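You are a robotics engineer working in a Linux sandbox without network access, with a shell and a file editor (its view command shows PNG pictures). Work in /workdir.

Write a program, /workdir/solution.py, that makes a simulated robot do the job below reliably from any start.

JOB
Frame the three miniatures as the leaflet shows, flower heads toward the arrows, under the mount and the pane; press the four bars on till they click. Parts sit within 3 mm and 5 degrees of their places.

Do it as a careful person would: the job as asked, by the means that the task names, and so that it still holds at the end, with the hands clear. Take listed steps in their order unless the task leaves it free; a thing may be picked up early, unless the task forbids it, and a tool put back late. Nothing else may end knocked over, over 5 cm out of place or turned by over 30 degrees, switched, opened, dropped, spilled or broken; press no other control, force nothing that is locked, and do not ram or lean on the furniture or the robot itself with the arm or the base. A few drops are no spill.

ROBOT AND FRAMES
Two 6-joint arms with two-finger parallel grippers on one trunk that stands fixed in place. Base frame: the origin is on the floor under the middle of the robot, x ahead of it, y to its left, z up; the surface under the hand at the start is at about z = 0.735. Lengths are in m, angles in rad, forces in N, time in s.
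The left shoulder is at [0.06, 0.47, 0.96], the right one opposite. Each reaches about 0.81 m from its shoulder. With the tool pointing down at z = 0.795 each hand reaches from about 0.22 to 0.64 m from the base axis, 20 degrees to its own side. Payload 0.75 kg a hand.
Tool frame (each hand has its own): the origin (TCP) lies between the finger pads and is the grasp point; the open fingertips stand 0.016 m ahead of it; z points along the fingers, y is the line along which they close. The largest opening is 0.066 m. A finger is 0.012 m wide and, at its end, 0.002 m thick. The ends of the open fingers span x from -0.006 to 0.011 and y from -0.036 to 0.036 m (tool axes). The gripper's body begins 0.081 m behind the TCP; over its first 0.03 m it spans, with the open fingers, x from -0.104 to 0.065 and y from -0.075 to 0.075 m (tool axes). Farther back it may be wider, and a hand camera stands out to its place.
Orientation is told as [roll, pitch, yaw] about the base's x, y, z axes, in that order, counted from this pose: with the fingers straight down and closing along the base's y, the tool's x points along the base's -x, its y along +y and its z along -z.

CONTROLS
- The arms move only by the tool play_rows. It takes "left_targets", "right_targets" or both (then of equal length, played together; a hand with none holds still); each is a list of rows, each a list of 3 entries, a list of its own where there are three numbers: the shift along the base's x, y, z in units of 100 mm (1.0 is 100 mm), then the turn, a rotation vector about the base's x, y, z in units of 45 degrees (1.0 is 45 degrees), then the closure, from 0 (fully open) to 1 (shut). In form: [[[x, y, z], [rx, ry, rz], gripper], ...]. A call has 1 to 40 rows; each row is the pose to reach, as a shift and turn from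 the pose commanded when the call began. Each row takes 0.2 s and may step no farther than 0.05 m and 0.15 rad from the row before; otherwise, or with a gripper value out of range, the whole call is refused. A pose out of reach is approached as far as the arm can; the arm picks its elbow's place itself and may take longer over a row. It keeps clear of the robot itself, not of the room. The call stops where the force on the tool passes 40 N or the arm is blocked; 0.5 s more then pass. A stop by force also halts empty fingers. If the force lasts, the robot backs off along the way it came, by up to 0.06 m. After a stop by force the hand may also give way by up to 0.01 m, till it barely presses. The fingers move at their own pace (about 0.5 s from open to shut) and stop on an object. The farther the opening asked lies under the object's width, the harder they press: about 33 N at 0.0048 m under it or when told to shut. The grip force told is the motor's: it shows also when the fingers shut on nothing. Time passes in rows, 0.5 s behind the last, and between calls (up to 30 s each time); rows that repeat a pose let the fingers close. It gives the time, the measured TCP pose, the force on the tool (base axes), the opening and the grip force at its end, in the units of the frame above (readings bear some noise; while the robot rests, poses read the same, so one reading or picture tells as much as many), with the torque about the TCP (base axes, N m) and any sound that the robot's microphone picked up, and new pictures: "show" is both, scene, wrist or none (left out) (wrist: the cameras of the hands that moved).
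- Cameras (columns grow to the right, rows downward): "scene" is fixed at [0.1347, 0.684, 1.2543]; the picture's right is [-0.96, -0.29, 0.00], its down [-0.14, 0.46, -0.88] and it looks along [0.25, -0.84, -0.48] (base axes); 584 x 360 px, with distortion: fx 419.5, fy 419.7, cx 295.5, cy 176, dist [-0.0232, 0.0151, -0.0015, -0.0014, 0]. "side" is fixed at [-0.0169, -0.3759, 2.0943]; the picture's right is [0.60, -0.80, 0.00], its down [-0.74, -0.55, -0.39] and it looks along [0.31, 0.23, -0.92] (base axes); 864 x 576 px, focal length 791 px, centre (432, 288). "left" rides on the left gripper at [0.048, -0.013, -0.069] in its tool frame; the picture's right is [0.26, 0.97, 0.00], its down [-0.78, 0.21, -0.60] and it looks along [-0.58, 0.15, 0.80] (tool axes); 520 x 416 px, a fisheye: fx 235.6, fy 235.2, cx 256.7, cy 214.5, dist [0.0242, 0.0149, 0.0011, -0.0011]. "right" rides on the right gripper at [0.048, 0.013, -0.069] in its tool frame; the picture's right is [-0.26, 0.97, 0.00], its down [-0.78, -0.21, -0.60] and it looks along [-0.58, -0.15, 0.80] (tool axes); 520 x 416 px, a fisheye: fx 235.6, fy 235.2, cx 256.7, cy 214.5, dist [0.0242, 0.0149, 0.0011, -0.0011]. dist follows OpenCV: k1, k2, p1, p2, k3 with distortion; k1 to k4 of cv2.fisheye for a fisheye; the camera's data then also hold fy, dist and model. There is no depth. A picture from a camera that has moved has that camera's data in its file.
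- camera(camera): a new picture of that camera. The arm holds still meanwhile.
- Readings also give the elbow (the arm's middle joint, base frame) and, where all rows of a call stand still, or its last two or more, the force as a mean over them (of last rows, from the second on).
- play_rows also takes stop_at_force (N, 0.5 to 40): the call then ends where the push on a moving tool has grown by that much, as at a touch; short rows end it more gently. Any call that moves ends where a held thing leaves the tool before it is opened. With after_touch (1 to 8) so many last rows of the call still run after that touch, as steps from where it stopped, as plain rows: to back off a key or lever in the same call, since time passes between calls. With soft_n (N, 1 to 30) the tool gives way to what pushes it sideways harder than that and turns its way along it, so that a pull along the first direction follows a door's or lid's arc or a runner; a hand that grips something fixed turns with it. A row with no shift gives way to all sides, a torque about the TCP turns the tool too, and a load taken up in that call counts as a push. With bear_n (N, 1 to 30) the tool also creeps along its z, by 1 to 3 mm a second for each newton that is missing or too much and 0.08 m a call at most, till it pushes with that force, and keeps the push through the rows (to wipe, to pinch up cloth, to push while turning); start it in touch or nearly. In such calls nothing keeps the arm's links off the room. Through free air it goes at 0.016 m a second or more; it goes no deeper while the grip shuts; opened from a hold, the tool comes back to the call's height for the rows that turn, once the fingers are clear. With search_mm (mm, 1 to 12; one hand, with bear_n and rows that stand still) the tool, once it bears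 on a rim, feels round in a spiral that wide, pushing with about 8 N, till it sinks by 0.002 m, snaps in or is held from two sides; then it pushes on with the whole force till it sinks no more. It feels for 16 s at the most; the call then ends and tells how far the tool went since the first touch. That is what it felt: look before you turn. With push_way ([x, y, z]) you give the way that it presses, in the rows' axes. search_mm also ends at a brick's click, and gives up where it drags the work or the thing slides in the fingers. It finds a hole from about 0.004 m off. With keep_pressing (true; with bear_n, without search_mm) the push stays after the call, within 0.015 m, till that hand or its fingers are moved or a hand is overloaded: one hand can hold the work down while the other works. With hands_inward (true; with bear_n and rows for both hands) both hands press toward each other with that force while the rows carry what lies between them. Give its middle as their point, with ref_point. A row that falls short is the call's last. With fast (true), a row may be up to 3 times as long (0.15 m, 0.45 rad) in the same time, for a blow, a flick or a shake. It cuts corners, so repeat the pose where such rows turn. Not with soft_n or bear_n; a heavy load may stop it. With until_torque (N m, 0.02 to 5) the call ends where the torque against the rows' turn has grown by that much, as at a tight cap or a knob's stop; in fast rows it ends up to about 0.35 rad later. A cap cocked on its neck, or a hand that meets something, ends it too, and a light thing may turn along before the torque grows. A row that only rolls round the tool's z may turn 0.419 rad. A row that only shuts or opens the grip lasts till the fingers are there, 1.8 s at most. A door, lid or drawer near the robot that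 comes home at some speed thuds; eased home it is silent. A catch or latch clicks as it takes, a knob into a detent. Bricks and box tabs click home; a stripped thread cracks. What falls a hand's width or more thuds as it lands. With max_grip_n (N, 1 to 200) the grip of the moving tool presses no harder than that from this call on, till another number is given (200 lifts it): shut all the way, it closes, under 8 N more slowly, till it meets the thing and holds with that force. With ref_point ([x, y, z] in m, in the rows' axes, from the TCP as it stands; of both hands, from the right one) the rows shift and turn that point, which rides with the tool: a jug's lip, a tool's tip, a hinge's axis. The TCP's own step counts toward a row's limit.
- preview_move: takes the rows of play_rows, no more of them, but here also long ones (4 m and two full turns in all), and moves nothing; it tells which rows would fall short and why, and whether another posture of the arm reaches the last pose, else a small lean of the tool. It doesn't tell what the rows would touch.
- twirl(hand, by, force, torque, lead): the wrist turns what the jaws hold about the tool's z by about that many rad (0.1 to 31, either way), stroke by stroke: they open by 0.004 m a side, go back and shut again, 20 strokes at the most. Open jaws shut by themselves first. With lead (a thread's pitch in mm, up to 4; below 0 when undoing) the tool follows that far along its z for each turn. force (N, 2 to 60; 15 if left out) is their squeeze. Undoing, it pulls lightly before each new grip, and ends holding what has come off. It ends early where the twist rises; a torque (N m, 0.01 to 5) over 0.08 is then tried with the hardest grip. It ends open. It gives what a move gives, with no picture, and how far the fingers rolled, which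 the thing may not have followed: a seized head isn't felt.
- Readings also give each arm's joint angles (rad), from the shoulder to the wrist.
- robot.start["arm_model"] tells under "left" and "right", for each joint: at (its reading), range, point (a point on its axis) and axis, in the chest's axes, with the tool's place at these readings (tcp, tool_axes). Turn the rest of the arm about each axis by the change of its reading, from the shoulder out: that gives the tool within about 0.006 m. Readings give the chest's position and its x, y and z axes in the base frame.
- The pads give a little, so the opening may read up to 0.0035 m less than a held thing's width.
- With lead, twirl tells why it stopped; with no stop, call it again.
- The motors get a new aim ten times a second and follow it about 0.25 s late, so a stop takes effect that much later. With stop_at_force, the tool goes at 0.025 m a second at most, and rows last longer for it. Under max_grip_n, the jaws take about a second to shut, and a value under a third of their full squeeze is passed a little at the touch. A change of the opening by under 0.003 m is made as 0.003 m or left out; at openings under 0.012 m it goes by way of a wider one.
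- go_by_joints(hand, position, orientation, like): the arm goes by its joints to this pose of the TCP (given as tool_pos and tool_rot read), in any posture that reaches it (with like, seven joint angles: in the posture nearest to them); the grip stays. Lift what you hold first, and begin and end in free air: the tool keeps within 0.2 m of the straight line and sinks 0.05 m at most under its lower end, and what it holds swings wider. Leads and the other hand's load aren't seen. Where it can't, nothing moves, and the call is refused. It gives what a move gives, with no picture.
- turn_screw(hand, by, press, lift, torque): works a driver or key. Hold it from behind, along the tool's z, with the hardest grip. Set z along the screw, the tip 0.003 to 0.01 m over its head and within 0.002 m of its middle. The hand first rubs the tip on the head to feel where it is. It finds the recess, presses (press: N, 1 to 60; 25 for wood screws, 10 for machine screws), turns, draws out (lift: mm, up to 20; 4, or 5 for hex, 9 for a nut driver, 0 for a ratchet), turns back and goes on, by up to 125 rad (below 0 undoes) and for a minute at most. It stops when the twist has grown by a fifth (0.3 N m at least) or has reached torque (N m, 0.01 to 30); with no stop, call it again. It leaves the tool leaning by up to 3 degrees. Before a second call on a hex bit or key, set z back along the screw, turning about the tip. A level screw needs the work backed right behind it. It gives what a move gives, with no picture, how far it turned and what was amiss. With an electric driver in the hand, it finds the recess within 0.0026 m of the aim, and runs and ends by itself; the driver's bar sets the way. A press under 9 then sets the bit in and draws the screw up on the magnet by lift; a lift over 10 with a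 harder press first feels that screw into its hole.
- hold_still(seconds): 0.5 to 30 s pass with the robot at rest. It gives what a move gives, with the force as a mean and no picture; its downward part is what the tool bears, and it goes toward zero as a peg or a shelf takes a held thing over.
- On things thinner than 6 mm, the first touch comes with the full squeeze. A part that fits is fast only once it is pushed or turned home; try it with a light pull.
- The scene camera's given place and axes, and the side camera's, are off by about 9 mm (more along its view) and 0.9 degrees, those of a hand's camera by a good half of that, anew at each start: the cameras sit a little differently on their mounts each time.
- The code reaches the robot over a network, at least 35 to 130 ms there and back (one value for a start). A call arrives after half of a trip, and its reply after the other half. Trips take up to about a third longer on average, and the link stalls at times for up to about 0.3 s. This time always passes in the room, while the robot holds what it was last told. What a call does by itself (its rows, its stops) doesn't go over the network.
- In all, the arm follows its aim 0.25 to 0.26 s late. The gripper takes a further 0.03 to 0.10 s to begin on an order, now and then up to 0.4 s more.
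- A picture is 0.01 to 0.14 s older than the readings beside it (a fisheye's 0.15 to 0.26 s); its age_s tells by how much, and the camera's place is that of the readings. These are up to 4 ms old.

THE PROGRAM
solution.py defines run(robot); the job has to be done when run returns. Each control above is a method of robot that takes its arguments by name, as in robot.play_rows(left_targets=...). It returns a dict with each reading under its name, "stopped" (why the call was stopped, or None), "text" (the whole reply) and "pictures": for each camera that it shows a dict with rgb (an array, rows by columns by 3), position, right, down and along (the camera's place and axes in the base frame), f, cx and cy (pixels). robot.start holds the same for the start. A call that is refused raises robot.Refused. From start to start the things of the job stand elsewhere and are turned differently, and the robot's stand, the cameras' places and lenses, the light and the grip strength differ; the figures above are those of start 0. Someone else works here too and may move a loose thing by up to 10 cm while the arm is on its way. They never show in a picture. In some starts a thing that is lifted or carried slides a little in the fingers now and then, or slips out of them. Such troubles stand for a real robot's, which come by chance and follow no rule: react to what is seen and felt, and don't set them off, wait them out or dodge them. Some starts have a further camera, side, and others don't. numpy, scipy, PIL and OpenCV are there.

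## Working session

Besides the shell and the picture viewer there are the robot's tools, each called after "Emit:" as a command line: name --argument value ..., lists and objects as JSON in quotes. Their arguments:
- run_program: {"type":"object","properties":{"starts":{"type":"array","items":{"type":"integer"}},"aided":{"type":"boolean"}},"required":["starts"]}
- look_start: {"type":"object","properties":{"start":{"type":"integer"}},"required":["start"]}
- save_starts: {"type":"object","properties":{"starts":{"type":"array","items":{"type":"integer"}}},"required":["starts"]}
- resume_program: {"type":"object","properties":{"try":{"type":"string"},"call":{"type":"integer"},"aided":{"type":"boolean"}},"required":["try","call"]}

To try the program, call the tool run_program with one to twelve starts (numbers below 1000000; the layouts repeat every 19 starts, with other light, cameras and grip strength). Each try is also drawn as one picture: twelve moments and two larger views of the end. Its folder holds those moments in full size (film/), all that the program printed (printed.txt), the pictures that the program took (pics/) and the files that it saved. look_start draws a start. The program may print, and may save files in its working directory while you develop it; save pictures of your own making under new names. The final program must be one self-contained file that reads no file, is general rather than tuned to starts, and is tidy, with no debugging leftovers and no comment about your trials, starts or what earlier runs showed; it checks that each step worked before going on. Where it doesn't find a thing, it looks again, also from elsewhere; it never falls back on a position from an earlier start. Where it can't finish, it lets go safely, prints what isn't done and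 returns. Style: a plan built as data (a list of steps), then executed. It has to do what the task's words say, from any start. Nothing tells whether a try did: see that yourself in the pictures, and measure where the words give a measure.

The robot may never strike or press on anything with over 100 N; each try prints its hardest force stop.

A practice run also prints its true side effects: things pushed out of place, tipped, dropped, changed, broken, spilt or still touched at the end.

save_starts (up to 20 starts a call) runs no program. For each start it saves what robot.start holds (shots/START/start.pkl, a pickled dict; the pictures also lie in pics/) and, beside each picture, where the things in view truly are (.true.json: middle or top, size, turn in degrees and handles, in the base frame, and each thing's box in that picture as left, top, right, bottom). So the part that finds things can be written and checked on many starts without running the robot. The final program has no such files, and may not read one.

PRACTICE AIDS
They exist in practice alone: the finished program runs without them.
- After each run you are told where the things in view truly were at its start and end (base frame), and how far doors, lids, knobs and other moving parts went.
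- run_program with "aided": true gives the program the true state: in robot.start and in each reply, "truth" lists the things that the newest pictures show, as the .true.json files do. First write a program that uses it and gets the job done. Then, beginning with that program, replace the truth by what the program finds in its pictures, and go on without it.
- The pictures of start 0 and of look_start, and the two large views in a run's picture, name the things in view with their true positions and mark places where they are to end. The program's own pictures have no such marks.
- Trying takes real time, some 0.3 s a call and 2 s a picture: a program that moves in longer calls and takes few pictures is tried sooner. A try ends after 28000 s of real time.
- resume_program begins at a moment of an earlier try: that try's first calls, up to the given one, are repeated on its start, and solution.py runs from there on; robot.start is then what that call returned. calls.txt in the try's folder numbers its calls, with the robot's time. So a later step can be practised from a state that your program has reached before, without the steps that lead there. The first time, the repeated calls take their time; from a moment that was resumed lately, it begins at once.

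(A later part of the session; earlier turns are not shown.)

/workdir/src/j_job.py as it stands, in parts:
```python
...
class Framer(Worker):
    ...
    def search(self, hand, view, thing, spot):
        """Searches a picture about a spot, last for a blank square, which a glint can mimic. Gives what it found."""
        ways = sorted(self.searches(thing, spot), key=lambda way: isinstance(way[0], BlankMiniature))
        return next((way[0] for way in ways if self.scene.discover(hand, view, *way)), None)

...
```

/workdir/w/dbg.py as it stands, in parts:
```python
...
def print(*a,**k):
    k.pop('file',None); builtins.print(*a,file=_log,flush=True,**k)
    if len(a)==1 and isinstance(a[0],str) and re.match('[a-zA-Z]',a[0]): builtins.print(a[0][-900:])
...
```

View /tmp/m.png

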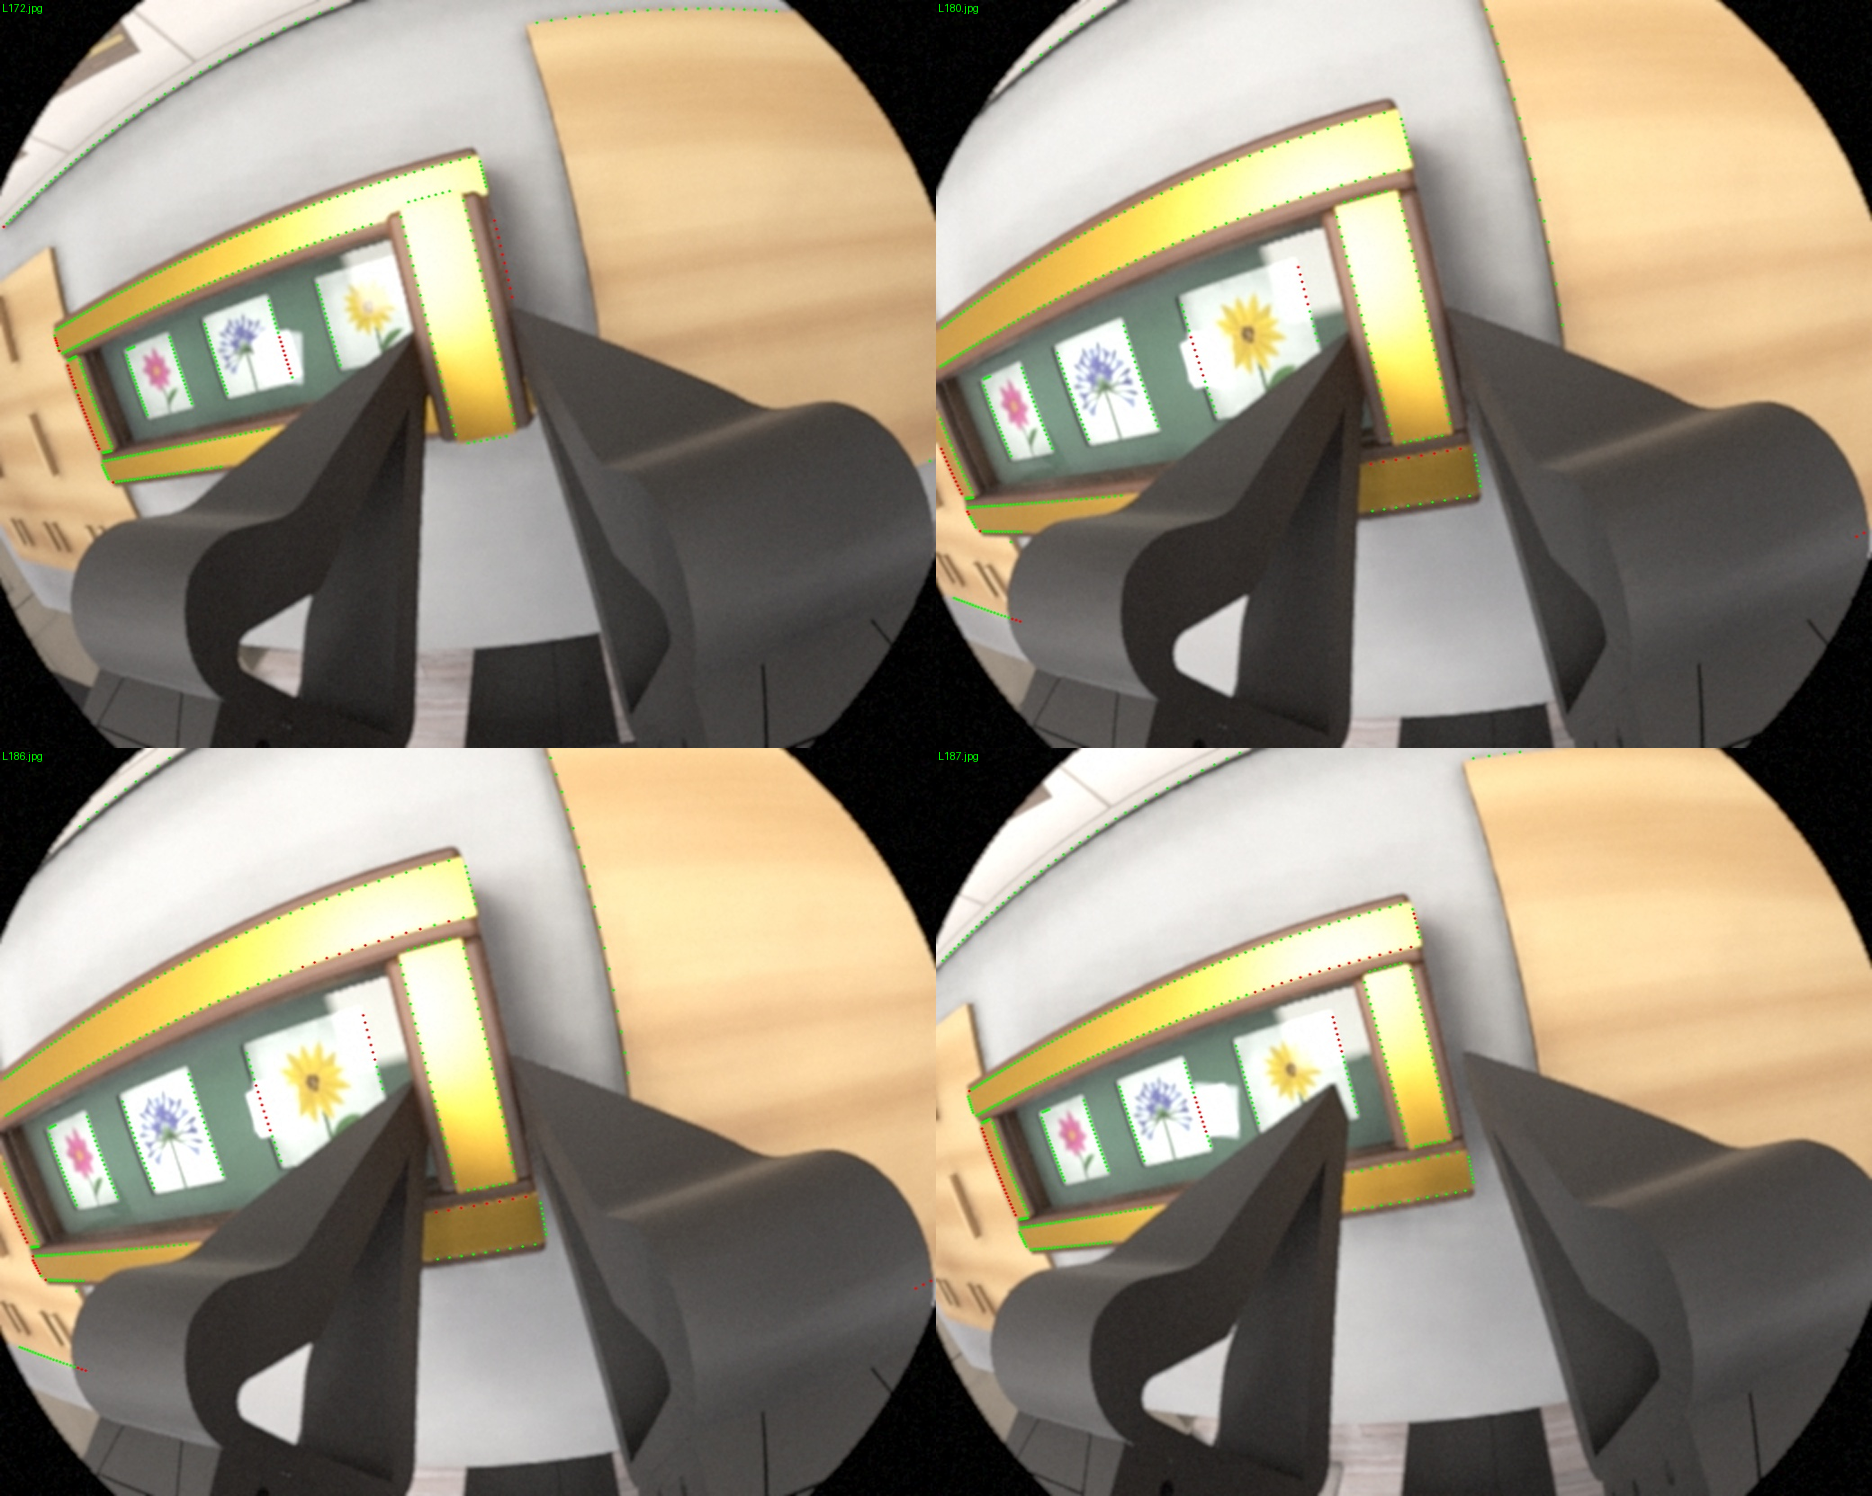

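```bash
cd /workdir; grep -n -B6 -A2 "short by" runs/048_*/log.txt | grep -v " L[0-9]" | cut -c1-230 | head -120
```

```text
runs/048_start281/log.txt-367-     tool [ 0.3  1.9 73. ] [-3.   2.5  0. ] w 32.3
runs/048_start281/log.txt-369-     tool [ 0.3 -0.5 31.4] [2.8 1.  0. ] w 32.3
runs/048_start281/log.txt-371-     tool [ 0.6 -0.8 13.5] [-0.2  0.   0.2] w 32.3
runs/048_start281/log.txt:372:   >> c524 left hand out of reach, approached as far as the arm can: row 1 (row 1: the arm would meet the robot's body; short by 0.006 m and 0.0 rad)
runs/048_start281/log.txt-373-lay the first short bar in: the left hand stopped: it could not reach its goal
runs/048_start281/log.txt-374-== pick first short bar right grip [ 2.4  0.  19. ] lean 0 roll 0 on table from [236.4  36.  735.8] to [236.4  36.  735.8]
--
runs/048_start312/log.txt-269-     tool [-0.8  3.7 76. ] [-0.8 -5.6  0. ] w 31.8
runs/048_start312/log.txt-271-     tool [ 1.7 -1.4 30.8] [ 0.  -0.5 -0.3] w 31.8
runs/048_start312/log.txt-273-     tool [ 0.2  0.2 14.7] [-0.1  0.   0. ] w 31.8
runs/048_start312/log.txt:274:   >> c372 right hand out of reach, approached as far as the arm can: row 1 (row 1: the arm would meet the robot's body; short by 0.006 m and 0.0 rad)
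runs/048_start312/log.txt-275-lay the first long bar in: the right hand stopped: it could not reach its goal
runs/048_start312/log.txt-276-== pick first long bar right grip [-64.3   0.   19.7] lean -5 roll 0 on table from [ 245.8 -219.   737.5] to [ 245.8 -219.   737.5]
runs/048_start312/log.txt-278-     tool [ 3.8  0.4 75.2] [-0.8  0.8  0.1] w 31.8
runs/048_start312/log.txt-280-     tool [-2.1 -4.  30.2] [-0.2  0.8 -0.2] w 31.8
runs/048_start312/log.txt-282-     tool [ 0.1  0.2 13.3] [-0.5 -0.4 -0. ] w 31.8
runs/048_start312/log.txt:283:   >> c387 right hand out of reach, approached as far as the arm can: row 1 (row 1: the arm would meet the robot's body; short by 0.008 m and 0.0 rad)
runs/048_start312/log.txt-284-lay the first long bar in: the right hand stopped: it could not reach its goal
runs/048_start312/log.txt-285-== pick first long bar right grip [-70.5   0.   19. ] lean 0 roll 0 on table from [ 245.7 -219.   737.3] to [ 245.7 -219.   737.3]
--
runs/048_start319/log.txt-342-     tool [ 1.   0.1 74.1] [0.6 3.  0.1] w 32.3
runs/048_start319/log.txt-344-     tool [-0.7  1.1 29.2] [-0.1 -0.2 -0.1] w 32.3
runs/048_start319/log.txt-346-     tool [-0.2  0.9 14.5] [-0.2 -0.1 -0.1] w 32.3
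runs/048_start319/log.txt:347:   >> c501 left hand out of reach, approached as far as the arm can: row 1 (row 1: the arm would meet the robot's body; short by 0.009 m and 0.0 rad)
runs/048_start319/log.txt-348-lay the first short bar in: the left hand stopped: it could not reach its goal
runs/048_start319/log.txt-349-== pick first short bar right grip [ 2.4  0.  19. ] lean 0 roll 0 on table from [235.4  34.7 735.9] to [235.4  34.7 735.9]
--
runs/048_start319/log.txt-360-     tool [ 2.4 -0.4 76. ] [-0.9  1.8  0.2] w 32.2
runs/048_start319/log.txt-362-     tool [ 0.2 -0.5 31. ] [ 0.7  0.5 -0.2] w 32.2
runs/048_start319/log.txt-364-     tool [-0.1 -0.2 14.5] [0.4 0.  0. ] w 32.2
runs/048_start319/log.txt:365:   >> c525 right hand out of reach, approached as far as the arm can: row 1 (row 1: the arm would meet the robot's body; short by 0.012 m and 0.0 rad)
runs/048_start319/log.txt-366-lay the first short bar in: the right hand stopped: it could not reach its goal
runs/048_start319/log.txt-367-== pick first short bar right grip [-5.9  0.  19. ] lean 0 roll 0 on table from [244.1 -18.2 736.1] to [244.1 -18.2 736.1]
runs/048_start319/log.txt-369-     tool [ 0.6  2.  77.8] [ 4.5 -0.6 -0.4] w 32.2
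runs/048_start319/log.txt-371-     tool [ 0.7 -0.6 31.2] [-0.9 -0.1  0.1] w 32.2
runs/048_start319/log.txt-373-     tool [ 0.5  0.3 15.3] [-0.6 -0.3  0.1] w 32.2
runs/048_start319/log.txt:374:   >> c536 right hand out of reach, approached as far as the arm can: row 1 (row 1: the arm would meet the robot's body; short by 0.007 m and 0.0 rad)
runs/048_start319/log.txt-375-lay the first short bar in: the right hand stopped: it could not reach its goal
runs/048_start319/log.txt-376-== pick first short bar left grip [ 3.8  0.  19. ] lean 0 roll 0 on table from [243.3 -19.3 736.1] to [243.3 -19.3 736.1]
```

```bash
cd /workdir; grep -v "^ L\|^     held\|^     tool\|^   ~" runs/048_start313/log.txt | cut -c1-190 | sed -n 40,190p
```

```text
   released: seated False misfit [ 0.2 -0.7 -0.6]
== pick yellow miniature left grip [-5.2  0.  17.2] lean 5 roll 0 on table from [499.8 380.1 734.3] to [499.8 380.1 734.3]
== lay yellow miniature left grip [-5.5  0.  17.4] lean 5 roll 0 on frame from [501.3 378.6 765.3] to [327.9  -4.  749.1]
   >> c225 stopped in row 40 (left hand): the held thing left the tool; the commanded pose is now the measured one
lay the yellow miniature in: the yellow miniature slipped out of the left hand
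   TRUTH yellow daisy miniature [321.  11. 760.] -114.0 17
   found yellow miniature [312.7  11.9 757.3] -114 tilt 16
== pick yellow miniature right grip [ 2.2  0.  17.2] lean 5 roll 0 on table from [312.7  11.9 757.3] to [312.7  11.9 757.3]
== lay yellow miniature right grip [ 2.8 -0.2 16.2] lean 5 roll 1 on frame from [312.8  10.8 784.9] to [327.9  -3.8 749.1]
   ->lower False
   ->lower True
   TRUTH yellow daisy miniature [335.  -4. 752.] -98.0 0
   released: seated True misfit [ 0.6 -1.1 -0.8]
== pick mount left grip [ 3.8  0.  13. ] lean 0 roll 0 on table from [332.2 351.7 749.4] to [332.2 351.7 749.4]
== lay mount left grip [ 3.3 -0.  12.7] lean 0 roll 0 on frame from [332.4 352.1 779.7] to [336.1  55.6 755.1]
   ->lower True
   TRUTH green window mount [343.  56. 756.] -98.0 0
   released: seated True misfit [ 0.5 -0.1  0.4]
== pick pane left grip [ 3.8  0.  14. ] lean 0 roll 0 on table from [422.2 351.3 748.8] to [422.2 351.3 748.8]
== lay pane left grip [ 3.3 -0.  13.4] lean 0 roll 0 on frame from [421.9 351.9 778.5] to [336.2  55.9 757.1]
   ->lower False
   ->lower False
   ->lower False
   ->lower False
   ->lower False
   ->lower False
   ->lower False
   ->lower False
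   ->lower False
== lay pane left grip [ 3.4 -0.6 13.2] lean 1 roll 2 on other board from [337.3  53.7 760.4] to [332.1 376.8 748.5]
   >> c483 stopped in row 17 (left hand): the held thing left the tool; the commanded pose is now the measured one
lay the pane in: the pane slipped out of the left hand
   TRUTH clear pane [371. 223. 742.] -1.0 0
   TRACE share 0.39 in frame [-171.6    6.7    5.2] yaw -83.6 tilt 0.0  true [-169.3    4.5    6. ] yaw -83.0 tilt 0
== pick pane left grip [-3.8  0.  16. ] lean 0 roll 0 on table from [366.6 223.9 740.5] to [366.6 223.9 740.5]
== lay pane left grip [-3.3 -0.  15.7] lean -0 roll -0 on frame from [365.1 223.4 769.5] to [336.3  55.1 757.1]
   ->lower True
   TRUTH clear pane [344.  56. 758.] -98.0 0
   released: seated True misfit [ 0.3 -0.   0. ]
== touch frame [ 30. -40.  25.] left lean 0
   tips [ 30.7 -39.6  24.3] z 24.37 F [-5.0, 8.4, 8.1]
== touch frame [-30.  40.  25.] left lean 0
   tips [-30.3  39.4  24.3] z 24.17 F [-11.5, 13.9, 9.3]
== touch frame [ 0.  0. 24.] left lean 0
   tips [ 0.2 -0.3 23.3] z 23.32 F [-5.2, 7.6, 8.4]
   RUB   [ 2.8 -2.1 -0.2] 7N   [ 2.9 -2.1 -0.3] 10N   [3.7 0.8 0. ] -4N   [ 3.7  1.  -0.2] 11N   [-3.1 -1.2  0.2] -4N   [-3.3 -1.2 -0.2] 10N   [-1.  -1.5 -0.1] 7N   [-0.8 -1.5 -0.2] 13N   [-
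== touch frame [ 0.  0. 24.] left lean 0
   tips [ 0.9  0.5 23. ] z 23.03 F [-4.6, 5.1, 8.8]

== pick first long bar right grip [-28.7   0.   19. ] lean 10 roll 0 on table from [ 353.1 -228.6  741.8] to [ 353.1 -228.6  741.8]
== lay first long bar right grip [-28.1   0.2  19.5] lean 10 roll 0 on frame from [ 352.  -230.8  768.3] to [300.5  59.4 760.3]
   ->lower True
   TRUTH long frame bar [308.  59. 768.] 82.0 0
   released: seated True misfit [0.8 0.5 1. ]
== touch first long bar [ 0.   0.  13.2] left lean 0
   tips [-1.2 -0.9 12.8] z 38.62 F [-6.7, 11.7, 7.2]
   [ 0.1 -0.2 -0. ] 10N   [ 0.3 -0.4 -0.1] 13N   [ 0.4 -1.1 -0.2] 18N   [ 0.5 -1.5 -0.3] 21N   >> c662 heard: snap
   [ 1.3 -2.5 -1.4] 26N
== pick second long bar right grip [-51.   0.  19.] lean 10 roll 0 on table from [ 413.1 -224.8  741.4] to [ 413.1 -224.8  741.4]
== lay second long bar right grip [-50.4   0.4  20. ] lean 10 roll 0 on frame from [ 413.  -225.   769.1] to [375.   47.  760.2]
#### DROP second long bar row 11 of 29 106 mm before the end
lay the second long bar in: the second long bar slipped out of the right hand
   TRUTH long frame bar [ 363. -175.  747.] -154.0 180
   found fallen second long bar [ 354.2 -176.3  741.3] -154 tilt 2
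== pick fallen second long bar right grip [52.4  0.  19. ] lean 0 roll 0 on table from [ 354.2 -176.3  741.3] to [ 354.2 -176.3  741.3]
turn over what has fallen: the fallen second long bar lies otherwise than it seemed from afar
== pick fallen second long bar right grip [52.4  0.  19. ] lean 0 roll 0 on table from [ 353.7 -174.4  742.2] to [ 353.7 -174.4  742.2]
   TRUTH long frame bar [ 322. -212.  747.] 51.0 180
   found fallen second long bar [ 313.  -212.4  741.7] -129 tilt 5
== pick fallen second long bar right grip [52.4  0.  19. ] lean 0 roll 0 on table from [ 313.  -212.4  741.7] to [ 313.  -212.4  741.7]
   TRUTH long frame bar [ 316. -216.  747.] -130.0 180
   found fallen second long bar [ 288.8 -230.8  741.6] -130 tilt 27
== pick fallen second long bar right grip [-3.8  0.  29. ] lean 0 roll 0 on table from [ 288.8 -230.8  741.6] to [ 288.8 -230.8  741.6]
turn over what has fallen: the fallen second long bar lies otherwise than it seemed from afar
== pick fallen second long bar right grip [-3.8  0.  29. ] lean 0 roll 0 on table from [ 291.2 -227.1  751.1] to [ 291.2 -227.1  751.1]
turn over what has fallen: the fallen second long bar lies otherwise than it seemed from afar
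== pick fallen second long bar right grip [-3.8 -2.5 29.6] lean -0 roll -5 on table from [ 299.8 -213.2  745.8] to [ 299.8 -213.2  745.8]
turn over what has fallen: the fallen second long bar lies otherwise than it seemed from afar
== rake fallen second long bar [ 298.4 -216.1  749.6]
   [ 312.8 -229.7  772.6] [ 1.5 -0.1  6.8]
   [ 312.9 -228.9  766.5] [2.2 0.8 5.2]
   [ 312.9 -229.8  759.7] [1.1 0.8 5.4]
   [ 313.  -229.4  753.7] [ 1.  -0.5 10.3]
   [ 313.7 -229.   753.6] [-2.  -1.9 25.2]
   [ 314.1 -228.6  753.7] [-8.  -8.9 21.3]
   [ 314.6 -228.   753.7] [-8.  -8.7 23.9]
   [ 314.8 -227.7  753.7] [ 2.1  0.2 24.8]
   [ 315.  -227.6  753.7] [-0.5 -1.  23.9]
   [ 314.8 -227.6  753.7] [ 6.8  0.7 23. ]
   [ 314.3 -227.3  753.9] [13.4  2.7 18.2]
   [ 310.2 -227.   753.5] [14.8  3.  15.2]
   [ 305.6 -225.6  753.5] [15.4  6.1 17.6]
   [ 298.8 -225.7  753.3] [16.1  5.9 14.8]
   [ 295.1 -225.5  753.4] [15.7  6.6 15.4]
   [ 291.  -224.9  753.4] [14.2  4.5 16.4]
   [ 284.2 -224.4  753.5] [12.   1.7 13.6]
   [ 283.6 -223.8  793. ] [-1.2  0.2 -9.3]
free what cannot be taken up: the fallen second long bar was drawn aside
   TRUTH long frame bar [ 285. -212.  747.] -130.0 180
   found fallen second long bar [ 275.2 -212.6  741.7] -130 tilt 7
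== pick fallen second long bar right grip [-60.   0.  19.] lean 0 roll 0 on table from [ 275.2 -212.6  741.7] to [ 275.2 -212.6  741.7]
   TRUTH long frame bar [ 299. -192.  747.] 42.0 180
   found fallen second long bar [ 288.2 -192.4  742. ] -138 tilt 4
== pick fallen second long bar right grip [-60.   0.  19.] lean 0 roll 0 on table from [ 288.2 -192.4  742. ] to [ 288.2 -192.4  742. ]
   TRUTH short frame bar [ 218. -220.  747.] 134.0 0
   found fallen second long bar [ 325.7 -166.2  741.9] 38 tilt 28
== pick fallen second long bar right grip [ 3.8  0.  29. ] lean 0 roll 0 on table from [ 325.7 -166.2  741.9] to [ 325.7 -166.2  741.9]
turn over what has fallen: the fallen second long bar lies otherwise than it seemed from afar
== pick fallen second long bar right grip [34.7 -2.6 30.9] lean -10 roll 5 on table from [ 324.  -168.6  750.4] to [ 324.  -168.6  750.4]
turn over what has fallen: the fallen second long bar lies otherwise than it seemed from afar
== pick fallen second long bar right grip [36.1 -7.7 30.9] lean -5 roll 15 on table from [ 323.1 -167.8  752.9] to [ 323.1 -167.8  752.9]
   >> c886 stopped in row 2 (right hand): the force on the tool passed its limit at 40 N (the readings are from after the stop); the commanded pose is now the measured one
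turn over what has fallen: the right hand stopped: stopped in row 2 (right hand): the force on the tool passed its limit at 40 N (the readings are from after the stop); the commanded pose is
== rake fallen second long bar [ 321.8 -172.7  748.7]
   [ 309.4 -157.5  772.4] [0.9 2.3 5.6]
   [ 310.  -157.6  765.7] [1.1 2.1 5.1]
   [ 309.8 -157.9  759. ] [1.  1.1 5. ]
   [ 309.8 -158.2  753.7] [-1.  -0.7 11.3]
   [ 311.2 -156.6  753.7] [ -8.  -11.8  16.7]
   [ 311.8 -155.5  753.5] [ 3.1  2.5 20.6]
   [ 312.  -155.1  753.6] [ 0.6  1.9 19.4]
   [ 312.3 -155.   753.5] [ 2.6  3.  18.3]
   [ 312.6 -155.   753.5] [ 1.3  1.8 17.8]
   [ 313.5 -153.   753.6] [ -9.5 -14.   15.7]
   [ 315.8 -147.9  753.5] [ -7.7 -13.8  14.3]
   [ 318.  -144.   753.4] [ -7.8 -13.9  14.1]
   [ 320.1 -138.8  753.5] [ -7.9 -13.8  15.2]
   [ 322.1 -134.   753.4] [ -8.8 -14.6  13.9]
   [ 324.6 -128.9  753.5] [ -8.1 -12.9  14.6]
   [ 326.2 -124.3  753.6] [ -8.6 -14.2  13.3]
   [ 327.8 -120.4  753.5] [ -8.1 -13.5  12.9]
   [ 327.7 -120.4  791.9] [-1.1 -0.8 -7. ]
free what cannot be taken up: the fallen second long bar was drawn aside
   TRUTH long frame bar [ 314. -153.  747.] -141.0 180
   TRUTH short frame bar [ 214. -207.  747.] 130.0 0
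   found fallen second long bar [ 300.2 -156.4  744.4] -141 tilt 4
== pick fallen second long bar right grip [-60.   0.  19.] lean 0 roll 0 on table from [ 300.2 -156.4  744.4] to [ 300.2 -156.4  744.4]
   TRUTH long frame bar [ 316. -205.  747.] 45.0 180
   found fallen second long bar [ 303.4 -206.3  741. ] -136 tilt 4
== pick fallen second long bar right grip [-60.   0.  19.] lean 0 roll 0 on table from [ 303.4 -206.3  741. ] to [ 303.4 -206.3  741. ]
   TRUTH long frame bar [ 283. -174.  747.] -124.0 0
   found second long bar [ 271.6 -173.8  745.3] -124 tilt 2
== pick second long bar right grip [-9.   0.  18.4] lean 20 roll 0 on table from [ 271.6 -173.8  745.3] to [ 271.6 -173.8  745.3]
   >> c1006 stopped in row 3 (right hand): the held thing left the tool; the commanded pose is now the measured one
lay the second long bar in: the second long bar slipped out of the right hand
   found second long bar [ 274.  -177.   742.1] -127 tilt 2
== pick second long bar right grip [-9.   0.  18.4] lean 20 roll 0 on table from [ 274.  -177.   742.1] to [ 274.  -177.   742.1]
== lay second long bar right grip [-10.    0.3  19.2] lean 20 roll 0 on frame from [ 274.2 -175.6  770. ] to [372.8  48.4 760.1]
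   ->lower True
   TRUTH long frame bar [385.  52. 768.] 82.0 0
   released: seated True misfit [0.4 0.4 1.4]
```

```bash
cd /workdir; cat w/rp.py; ls shots | tr '\n' ' '; ls runs/*/moves.pkl | wc -l; ls runs/*/moves.pkl | cut -d/ -f2 | cut -d_ -f1 | sort | uniq -c; grep -c "robot's body" runs/*/log.txt | grep -v ":0"
```

```text
exec(open('/workdir/w/dev.py').read())
from PIL import Image
class End(Exception): pass
class Replay:
    """Plays back the pictures of a run; moves land where the next picture of that hand was taken."""
    class Refused(Exception): pass
    def __init__(s,run,S):
        s.start=pickle.load(open(f'/workdir/shots/{S}/start.pkl','rb'))
        s.files=[f for f in sorted(glob.glob(f'/workdir/runs/{run}_start{S}/pics/*.png')) if '/000_' not in f]
        calls=[l.split()[-1] for l in open(f'/workdir/runs/{run}_start{S}/calls.txt')]; s.held=[calls[k-1]=='hold_still' for k,c in enumerate(calls) if c=='camera']; assert len(s.held)==len(s.files)
        s.k=0; s.rep={k:v for k,v in s.start.items() if k!='pictures'}; s.rep.update(stopped=None,text='')
        s.nom={h:inv(toolpose(s.start,h))@campose(s.start['pictures'][h]) for h in('left','right')}
        s.ch={h:Chain(s.start,h) for h in s.nom}
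        for h in s.nom:
            s.start['pictures'][h]['rgb']=np.array(Image.open(f'/workdir/runs/{run}_start{S}/pics/000_{h}.png').convert('RGB'))
    def set(s,h,tool):
        q=s.ch[h].inverse(tool,s.ch[h].posture(tool)); a=np.zeros(7); a[JOINTS]=q
        s.rep=dict(s.rep); s.rep[h+'_tool_pos']=list(tool[:3,3]); s.rep[h+'_tool_rot']=list(Rotation.from_matrix(tool[:3,:3]@POINTING_DOWN).as_euler('xyz')); s.rep[h+'_joint angles']=list(a)
    def pic(s,f):
        d=json.load(open(f[:-3]+'json')); d['rgb']=np.array(Image.open(f).convert('RGB')); return d
def attach(W,R,verbose=True):
    def go(hand,path,free=True):
        R.set(hand.side,hand.chain.forward(path[-1])[0]); R.rep[hand.side+'_grip_width']=FULL_OPENING*(1-hand.arm.closure)-1e-4; hand.arm.take(R.rep); hand.arm.aim=hand.arm.read
    W.go=go
    def picture(hand):
        if R.k>=len(R.files): raise End
        f=R.files[R.k]; R.k+=1; d=R.pic(f)
        while R.k<len(R.files) and R.held[R.k]:
            f=R.files[R.k]; R.k+=1; d=R.pic(f)
        tool=campose(d)@inv(R.nom[hand.side]); off=gap(hand.arm.read,tool)
        if verbose: print('pic',f.split('/')[-1],hand.side,'off %.0fmm %.0fdeg'%(norm(off[:3])*1e3,norm(off[3:])/DEG))
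        assert hand.side in f.split('/')[-1]
        R.set(hand.side,tool); hand.arm.take(R.rep); R.last=f
        return hand.view_of(d)
    Hand.picture=picture
def show(W):
    for t in W.scene.things: print('   ',t.name,t.now()[:3,3]*1e3,'yaw %.0f tilt %.1f'%(yaw_of(t.now())/DEG,np.arccos(t.now()[2,2])/DEG))
0 1 10 11 12 124 13 14 15 16 17 18 19 2 215 218 256 257 272 274 275 276 278 280 281 283 286 3 301 304 305 306 308 309 4 5 6 7 8 9 81
      1 019
      2 021
      2 022
      3 023
      3 024
      6 025
     12 026
      1 029
      1 030
      1 031
      1 032
      1 035
      1 036
     12 037
     10 038
     12 041
     12 048
runs/017_start84/log.txt:2
runs/025_start104/log.txt:1
runs/025_start110/log.txt:3
runs/026_start122/log.txt:5
runs/029_start124/log.txt:1
runs/037_start224/log.txt:2
runs/038_start236/log.txt:5
runs/038_start237/log.txt:1
runs/038_start243/log.txt:1
runs/048_start281/log.txt:1
runs/048_start312/log.txt:2
runs/048_start319/log.txt:3
```

```bash
cd /workdir; awk '/== lay pane left grip \[ 3.3 -0.  13.4\]/{f=1} f{print; n++} n>75{exit}' runs/048_start313/log.txt | cut -c1-170
```

```text
== lay pane left grip [ 3.3 -0.  13.4] lean 0 roll 0 on frame from [421.9 351.9 778.5] to [336.2  55.9 757.1]
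 L121 t=436 c339 n0 pane=:89/0.98 frame:176/1.00(1.4mm,0.3d)
     held [0. 0. 0.] [0. 0. 0.]  part [ 3.1  2.2 40.1] [ 0.  -0.6 -0.2] F [-4.8  7.4  2.2] w 58.8
 L122 t=439 c343 n0 paneW:20/1.00(0.2mm,2.4d) frame:164/0.93
     held [-0.1 -0.6  0.2] [-1.8  0.7  1.3]  part [ 0.9 -0.6 16.6] [-2.1 -0.8  1.2] F [ 1.5 -2.4  3.3] w 58.8
 L123 t=447 c352 n8 pane!:0/0.00x0.00 frame:151/0.87
     held [-0.1 -0.6  0.2] [-1.8  0.7  1.3]  part [0.5 0.  6.1] [-0.2  0.  -0.1] F [ 1.  -1.5 -0.8] w 58.8
 L124 t=449 c354 n1 pane!:0/0.00x0.00 frame:154/0.90x0.72
     held [-0.1 -0.6  0.2] [-1.8  0.7  1.3]  part [-0.5 -0.3  4.3] [-0.3  0.3 -0.1] F [-1.7  2.3  4.9] w 58.8
 L125 t=450 c356 n1 pane!:0/0.00x0.00 frame:149/0.88x0.68
     held [-0.1 -0.6  0.2] [-1.8  0.7  1.3]  part [-0.4 -0.2  3.7] [-0.3  0.3 -0.1] F [-5.4  7.8  6.8] w 58.8
 L126 t=452 c358 n1 pane!:0/0.00x0.00 frame:145/0.86x0.63
     held [-0.1 -0.6  0.2] [-1.8  0.7  1.3]  part [-0.5 -0.3  3.7] [-0.3  0.3 -0.1] F [-0.3 -0.8  8. ] w 58.8
   ->lower False
 L127 t=459 c366 n7 pane!:0/0.00x0.00 frame:155/0.89
     held [-0.1 -0.6  0.2] [-1.8  0.7  1.3]  part [-0.1  0.5  5.5] [ 0.1  0.1 -0.1] F [-1.   1.9 -2.1] w 58.8
 L128 t=460 c368 n1 pane!:0/0.00x0.00 frame:146/0.85x0.67
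     held [-0.1 -0.6  0.2] [-1.8  0.7  1.3]  part [-1.2 -1.2  3.8] [-0.4  0.4 -0. ] F [ 2.  -0.6  4.7] w 58.8
 L129 t=462 c370 n1 pane!:0/0.00x0.00 frame:146/0.86x0.65
     held [-0.1 -0.6  0.2] [-1.8  0.7  1.3]  part [-1.1 -1.2  3.6] [-0.4  0.4 -0.1] F [-4.3  7.2  5.3] w 58.8
 L130 t=463 c372 n1 pane!:0/0.00x0.00 frame:147/0.86x0.67
     held [-0.1 -0.6  0.2] [-1.8  0.7  1.3]  part [-1.1 -1.2  3.6] [-0.3  0.4 -0.1] F [-3.7  6.6  4.8] w 58.8
   ->lower False
 L131 t=469 c378 n5 pane!:0/0.00x0.00 frame:151/0.88
     held [-0.1 -0.6  0.2] [-1.8  0.7  1.3]  part [0.2 0.2 5.9] [-0.   0.   0.1] F [ 4.8 -5.7 -0.9] w 58.8
 L132 t=471 c382 n1 pane!:0/0.00x0.00 frame:147/0.85x0.70
     held [-0.1 -0.6  0.2] [-1.8  0.7  1.3]  part [-0.7 -1.2  4.4] [-0.5  0.4  0. ] F [ 0.2 -0.2  3.5] w 58.8
 L133 t=474 c386 n1 pane!:0/0.00x0.00 frame:151/0.89x0.75
     held [-0.1 -0.6  0.2] [-1.8  0.7  1.3]  part [-0.8 -1.2  3.6] [-0.5  0.4  0. ] F [-0.7  1.6  8.8] w 58.8
 L134 t=475 c388 n1 pane!:0/0.00x0.00 frame:146/0.86x0.68
     held [-0.1 -0.6  0.2] [-1.8  0.7  1.3]  part [-0.7 -1.2  3.5] [-0.5  0.4  0. ] F [-4.7  6.3  5. ] w 58.8
 L135 t=477 c390 n1 pane!:0/0.00x0.00 frame:146/0.86x0.68
     held [-0.1 -0.6  0.2] [-1.8  0.7  1.3]  part [-0.7 -1.2  3.5] [-0.5  0.3  0. ] F [-4.3  6.1  5.1] w 58.8
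   ->lower False
 L136 t=485 c399 n8 pane!:0/0.00x0.00 frame:151/0.88
     held [-0.1 -0.6  0.2] [-1.8  0.7  1.3]  part [ 0.4 -0.3  4.7] [-0.3  0.1 -0.1] F [ 4.3 -4.6 -3.3] w 58.8
 L137 t=488 c402 n2 pane!:0/0.00x0.00 frame:150/0.87
     held [-0.1 -0.6  0.2] [-1.8  0.7  1.3]  part [0.7 0.  4.8] [-0.3  0.1 -0.1] F [ 3.1 -4.8 -1.7] w 58.8
 L138 t=489 c404 n1 pane!:0/0.00x0.00 frame:146/0.86x0.65
     held [-0.1 -0.6  0.2] [-1.8  0.7  1.3]  part [ 0.2 -1.2  3.4] [-0.6  0.3 -0.2] F [-4.5  4.7  3.5] w 58.8
 L139 t=490 c406 n1 pane!:0/0.00x0.00 frame:146/0.86x0.63
     held [-0.1 -0.6  0.2] [-1.8  0.7  1.3]  part [ 0.2 -1.1  3.3] [-0.6  0.2 -0.2] F [ 1.7 -1.6  7.4] w 58.8
 L140 t=492 c408 n1 pane!:0/0.00x0.00 frame:147/0.86x0.65
     held [-0.1 -0.6  0.2] [-1.8  0.7  1.3]  part [ 0.2 -1.1  3.4] [-0.6  0.2 -0.2] F [-4.7  8.   6.9] w 58.8
   ->lower False
 L141 t=495 c413 n2 pane!:0/0.00x0.00 frame:151/0.87
     held [-0.1 -0.6  0.2] [-1.8  0.7  1.3]  part [-0.1  0.2  6.5] [ 0.1 -0.  -0.1] F [-1.3  0.6 -0.9] w 58.8
 L142 t=497 c415 n1 pane!:0/0.00x0.00 frame:150/0.88x0.68
     held [-0.1 -0.6  0.2] [-1.8  0.7  1.3]  part [-1.1 -0.7  4.7] [-0.1  0.2 -0.1] F [-1.9  2.   3.2] w 58.8
 L143 t=499 c419 n1 pane!:0/0.00x0.00 frame:153/0.89x0.72
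     held [-0.1 -0.6  0.2] [-1.8  0.7  1.3]  part [-1.1 -0.4  3.7] [-0.1  0.2 -0.1] F [0.1 0.5 7.7] w 58.8
 L144 t=500 c421 n1 pane!:0/0.00x0.00 frame:153/0.89x0.72
     held [-0.1 -0.6  0.2] [-1.8  0.7  1.3]  part [-1.1 -0.4  3.6] [-0.1  0.2 -0.1] F [-1.1  0.8  7.9] w 58.8
 L145 t=502 c423 n1 pane!:0/0.00x0.00 frame:151/0.88x0.68
     held [-0.1 -0.6  0.2] [-1.8  0.7  1.3]  part [-1.1 -0.5  3.6] [-0.1  0.2 -0.1] F [-1.4  0.3  8.1] w 58.8
   ->lower False
 L146 t=508 c430 n4 pane!:0/0.00x0.00 frame:150/0.87
     held [-0.1 -0.6  0.2] [-1.8  0.7  1.3]  part [0.1 0.1 5.2] [-0.2 -0.  -0.2] F [  8.1 -11.7  -6.3] w 58.8
 L147 t=509 c432 n1 pane!:0/0.00x0.00 frame:153/0.89x0.68
     held [-0.1 -0.6  0.2] [-1.8  0.7  1.3]  part [-1.3 -0.4  4.7] [-0.4  0.3  0.1] F [-0.5  1.   3.1] w 58.8
 L148 t=510 c434 n1 pane!:0/0.00x0.00 frame:150/0.87x0.67
     held [-0.1 -0.6  0.2] [-1.8  0.7  1.3]  part [-0.9 -0.1  3.7] [-0.3  0.2  0.1] F [-1.9  0.9  5. ] w 58.8
 L149 t=512 c436 n1 pane!:0/0.00x0.00 frame:148/0.86x0.65
     held [-0.1 -0.6  0.2] [-1.8  0.7  1.3]  part [-0.9 -0.1  3.5] [-0.3  0.2  0.1] F [-2.2  1.4  6.4] w 58.8
 L150 t=513 c438 n1 pane!:0/0.00x0.00 frame:147/0.86x0.63
     held [-0.1 -0.6  0.2] [-1.8  0.7  1.3]  part [-0.9 -0.1  3.5] [-0.3  0.2  0.1] F [-2.1  1.6  6.9] w 58.8
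   ->lower False
 L151 t=521 c446 n7 pane!:0/0.00x0.00 frame:146/0.86
     held [-0.1 -0.6  0.2] [-1.8  0.7  1.3]  part [1.3 0.2 5.4] [ 0.  -0.1 -0.1] F [-0.3 -0.1 -2.3] w 58.8
 L152 t=522 c448 n1 pane!:0/0.00x0.00 frame:150/0.88x0.67
     held [-0.1 -0.6  0.2] [-1.8  0.7  1.3]  part [ 0.3 -0.7  4. ] [-0.2  0.2 -0.1] F [-1.5  2.4  5. ] w 58.8
 L153 t=523 c450 n1 pane!:0/0.00x0.00 frame:151/0.89x0.68
     held [-0.1 -0.6  0.2] [-1.8  0.7  1.3]  part [ 0.4 -0.6  3.8] [-0.2  0.2 -0.2] F [-0.4 -2.   4.8] w 58.8
 L154 t=525 c452 n1 pane!:0/0.00x0.00 frame:150/0.88x0.67
     held [-0.1 -0.6  0.2] [-1.8  0.7  1.3]  part [ 0.5 -0.4  3.5] [-0.2  0.2 -0.2] F [ 0.8 -2.   6.3] w 58.8
   ->lower False
```

```bash
cd /workdir; cat > w/h1.py <<'E'
import re,glob
for f in sorted(glob.glob('/workdir/runs/0[234]*/log.txt')):
    if int(f.split('/')[-2][:3])<37: continue
    L=open(f).read().split('\n'); cur=None
    for i,l in enumerate(L):
        if l.startswith('== '):
            if cur: print(f.split('/')[-2],cur[0][3:45],' '.join(cur[1]))
            cur=(l,[]) if l.startswith('== lay pane') and 'on frame' in l else None
        elif cur:
            if m:=re.search(r'pane(W?):(\d+)/([\d.]+)(\S*)',l): 
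                h=re.search(r'held (\[.*?\] \[.*?\])',L[i+1]); cur[1].append('%s%s%s'%(m[1],m[2],re.sub(' +',' ',h[1]) if h else ''))
            if '->lower' in l: cur[1].append(l.split()[-1][0])
            if 'slid' in l or 'slipped' in l: cur[1].append('SL')
E
python3 w/h1.py | cut -c1-260
```

```text
037_start218 lay pane left grip [ 4.6  0.1 13.4] lean 5 T
037_start222 lay pane left grip [-68.8  -0.1  13.1] lea T
037_start223 lay pane left grip [-7.1 -0.1 13.4] lean 1 T
037_start224 lay pane left grip [ 6.6  0.1 13. ] lean 1 T
037_start225 lay pane left grip [-71.2   0.1  12. ] lea SL
037_start225 lay pane left grip [-71.4  -0.1  11.7] lea T
037_start226 lay pane left grip [-72.9  -0.2  11.7] lea T
037_start227 lay pane left grip [ 9.6  0.1 12.9] lean 2 T
037_start228 lay pane left grip [-70.6  -0.2  13.2] lea T
037_start229 lay pane left grip [-8.7 -0.2 13.4] lean 2 T
037_start230 lay pane left grip [-70.8  -0.   13.6] lea 18[-0. -0.1 -0.2] [-0.3 0.4 0.6] T
037_start231 lay pane right grip [70.6 -0.2 13.2] lean  T
037_start232 lay pane left grip [-71.2  -0.1  11.9] lea T
038_start233 lay pane left grip [-68.8   0.2  12.8] lea F T
038_start234 lay pane left grip [-69.7  -0.2  12.1] lea T
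038_start236 lay pane left grip [ 5.1  0.1 13.8] lean 5 92[-0.1 -0. 0.2] [ 0.1 -0. -0. ] T
038_start237 lay pane left grip [ 3.3  0.1 13.5] lean 0 SL
038_start237 lay pane left grip [ 3.6 -0.  13.5] lean - SL
038_start237 lay pane left grip [-63.1  -0.1  13.8] lea 37[-0.3 -0.1 -0. ] [-0.2 -0.4 -0.1] F T
038_start238 lay pane left grip [ 3.4  0.  13.9] lean - T
038_start239 lay pane right grip [69.7 -0.  13.8] lean  T
038_start243 lay pane left grip [ 6.3  0.1 13.9] lean 1 T
038_start246 lay pane left grip [-66.1  -0.   13.2] lea F T
038_start249 lay pane left grip [-71.   -0.1  11.6] lea F F T
038_start253 lay pane left grip [-73.1  -0.1  11.2] lea T
041_start300 lay pane left grip [ 7.8  0.1 13.1] lean 1 SL
041_start300 lay pane left grip [-8.3 -0.1 16.1] lean 1 SL
041_start300 lay pane left grip [ 3.3  0.1 15. ] lean 1 SL
041_start300 lay pane right grip [64.8 -0.2 13.6] lean  T
041_start301 lay pane left grip [-71.1   0.1  12.7] lea SL
041_start301 lay pane left grip [-7.5  0.1 11.6] lean 3 SL
041_start301 lay pane left grip [-9.7 -0.  12.4] lean 3 SL
041_start301 lay pane left grip [-72.   -0.   12.8] lea T
041_start302 lay pane left grip [-70.1   0.2  12.2] lea SL
041_start302 lay pane right grip [67.7  0.2 13.5] lean  SL
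041_start302 lay pane right grip [ 3.7  0.  15.3] lean  SL
041_start302 lay pane right grip [ 4.9 -0.1 14. ] lean  T
041_start303 lay pane left grip [-66.2   0.1  13.7] lea SL
041_start303 lay pane left grip [-7.5  0.  12.5] lean 2 SL
041_start303 lay pane left grip [-7.2 -0.  12.8] lean 2 T
041_start304 lay pane left grip [-69.   -0.2  11.6] lea SL
041_start304 lay pane right grip [70.3 -0.1 12.4] lean  SL
041_start304 lay pane right grip [ 7.3  0.1 13.3] lean  SL
041_start304 lay pane right grip [ 9.5  0.  14.7] lean  46[-0.2 -0. 0.1] [-0. 0. 0.3] T
041_start305 lay pane left grip [-66.8  -0.2  13. ] lea SL
041_start305 lay pane left grip [-5.6  0.  13.6] lean 2 SL
041_start307 lay pane right grip [69.6  0.1 14.9] lean  SL
041_start307 lay pane right grip [ 5.8 -0.  13.7] lean  SL
041_start307 lay pane right grip [ 6.4 -0.1 13.5] lean  41[-0.5 0.1 0. ] [ 0.2 -0.1 0.2] T
041_start308 lay pane left grip [-70.1   0.   13.4] lea SL
041_start308 lay pane right grip [10.9 -0.  12.2] lean  SL
041_start308 lay pane right grip [ 8.6  0.1 11. ] lean  T
041_start309 lay pane left grip [-70.7  -0.   13.4] lea SL
041_start309 lay pane right grip [ 6.7 -0.  13.3] lean  SL
041_start309 lay pane right grip [ 4.5  0.  14.2] lean  
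041_start310 lay pane left grip [-72.6  -0.1  11.8] lea SL
041_start310 lay pane left grip [-72.2   0.1  10.9] lea SL
041_start310 lay pane left grip [-71.8   0.   11.1] lea SL
041_start310 lay pane left grip [-72.6  -0.2  11.7] lea F F T
041_start311 lay pane left grip [-7.6 -0.  14. ] lean 1 SL
041_start311 lay pane left grip [-5.5 -0.1 14.6] lean 2 SL
041_start311 lay pane left grip [-4.1 -0.1 14.3] lean 1 SL
041_start311 lay pane left grip [-4.6 -0.1 13.7] lean 1 T
048_start280 lay pane left grip [-7.7  0.1 13.8] lean 1 T
048_start281 lay pane left grip [ 6.7  0.2 14. ] lean 1 T
048_start286 lay pane left grip [-67.1  -0.2  13.2] lea W44[ 6. -0.2 1.9] [-1.1 -1.7 0.7] SL
048_start286 lay pane left grip [-60.8  -0.   12.4] lea W37[ 2.3 -0.1 0.7] [-0.6 -0.6 0.2] F T
048_start286 lay pane right grip [ 6.6 -0.2 13.6] lean  T
048_start312 lay pane left grip [ 3.9  0.1 14.1] lean 1 SL
048_start312 lay pane left grip [-3.9 -0.1 13.5] lean - F T
048_start313 lay pane left grip [ 3.3 -0.  13.4] lean 0 W20[-0.1 -0.6 0.2] [-1.8 0.7 1.3] F F F F F F F F F
048_start313 lay pane left grip [-3.3 -0.  15.7] lean - 89[ 0. 0. -0.2] [-0.1 -0.1 -0. ] T
048_start314 lay pane left grip [ 3.5  0.1 13.4] lean 0 T
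048_start315 lay pane right grip [71.   0.1 13.2] lean  T
048_start316 lay pane left grip [-70.1  -0.   12.4] lea T
048_start317 lay pane left grip [-69.   -0.1  12.8] lea T
048_start318 lay pane left grip [-8.4 -0.1 14.7] lean 1 T
048_start319 lay pane left grip [ 6.9  0.1 13.5] lean 1 F T
048_start320 lay pane left grip [-71.3  -0.2  12.7] lea F T
```

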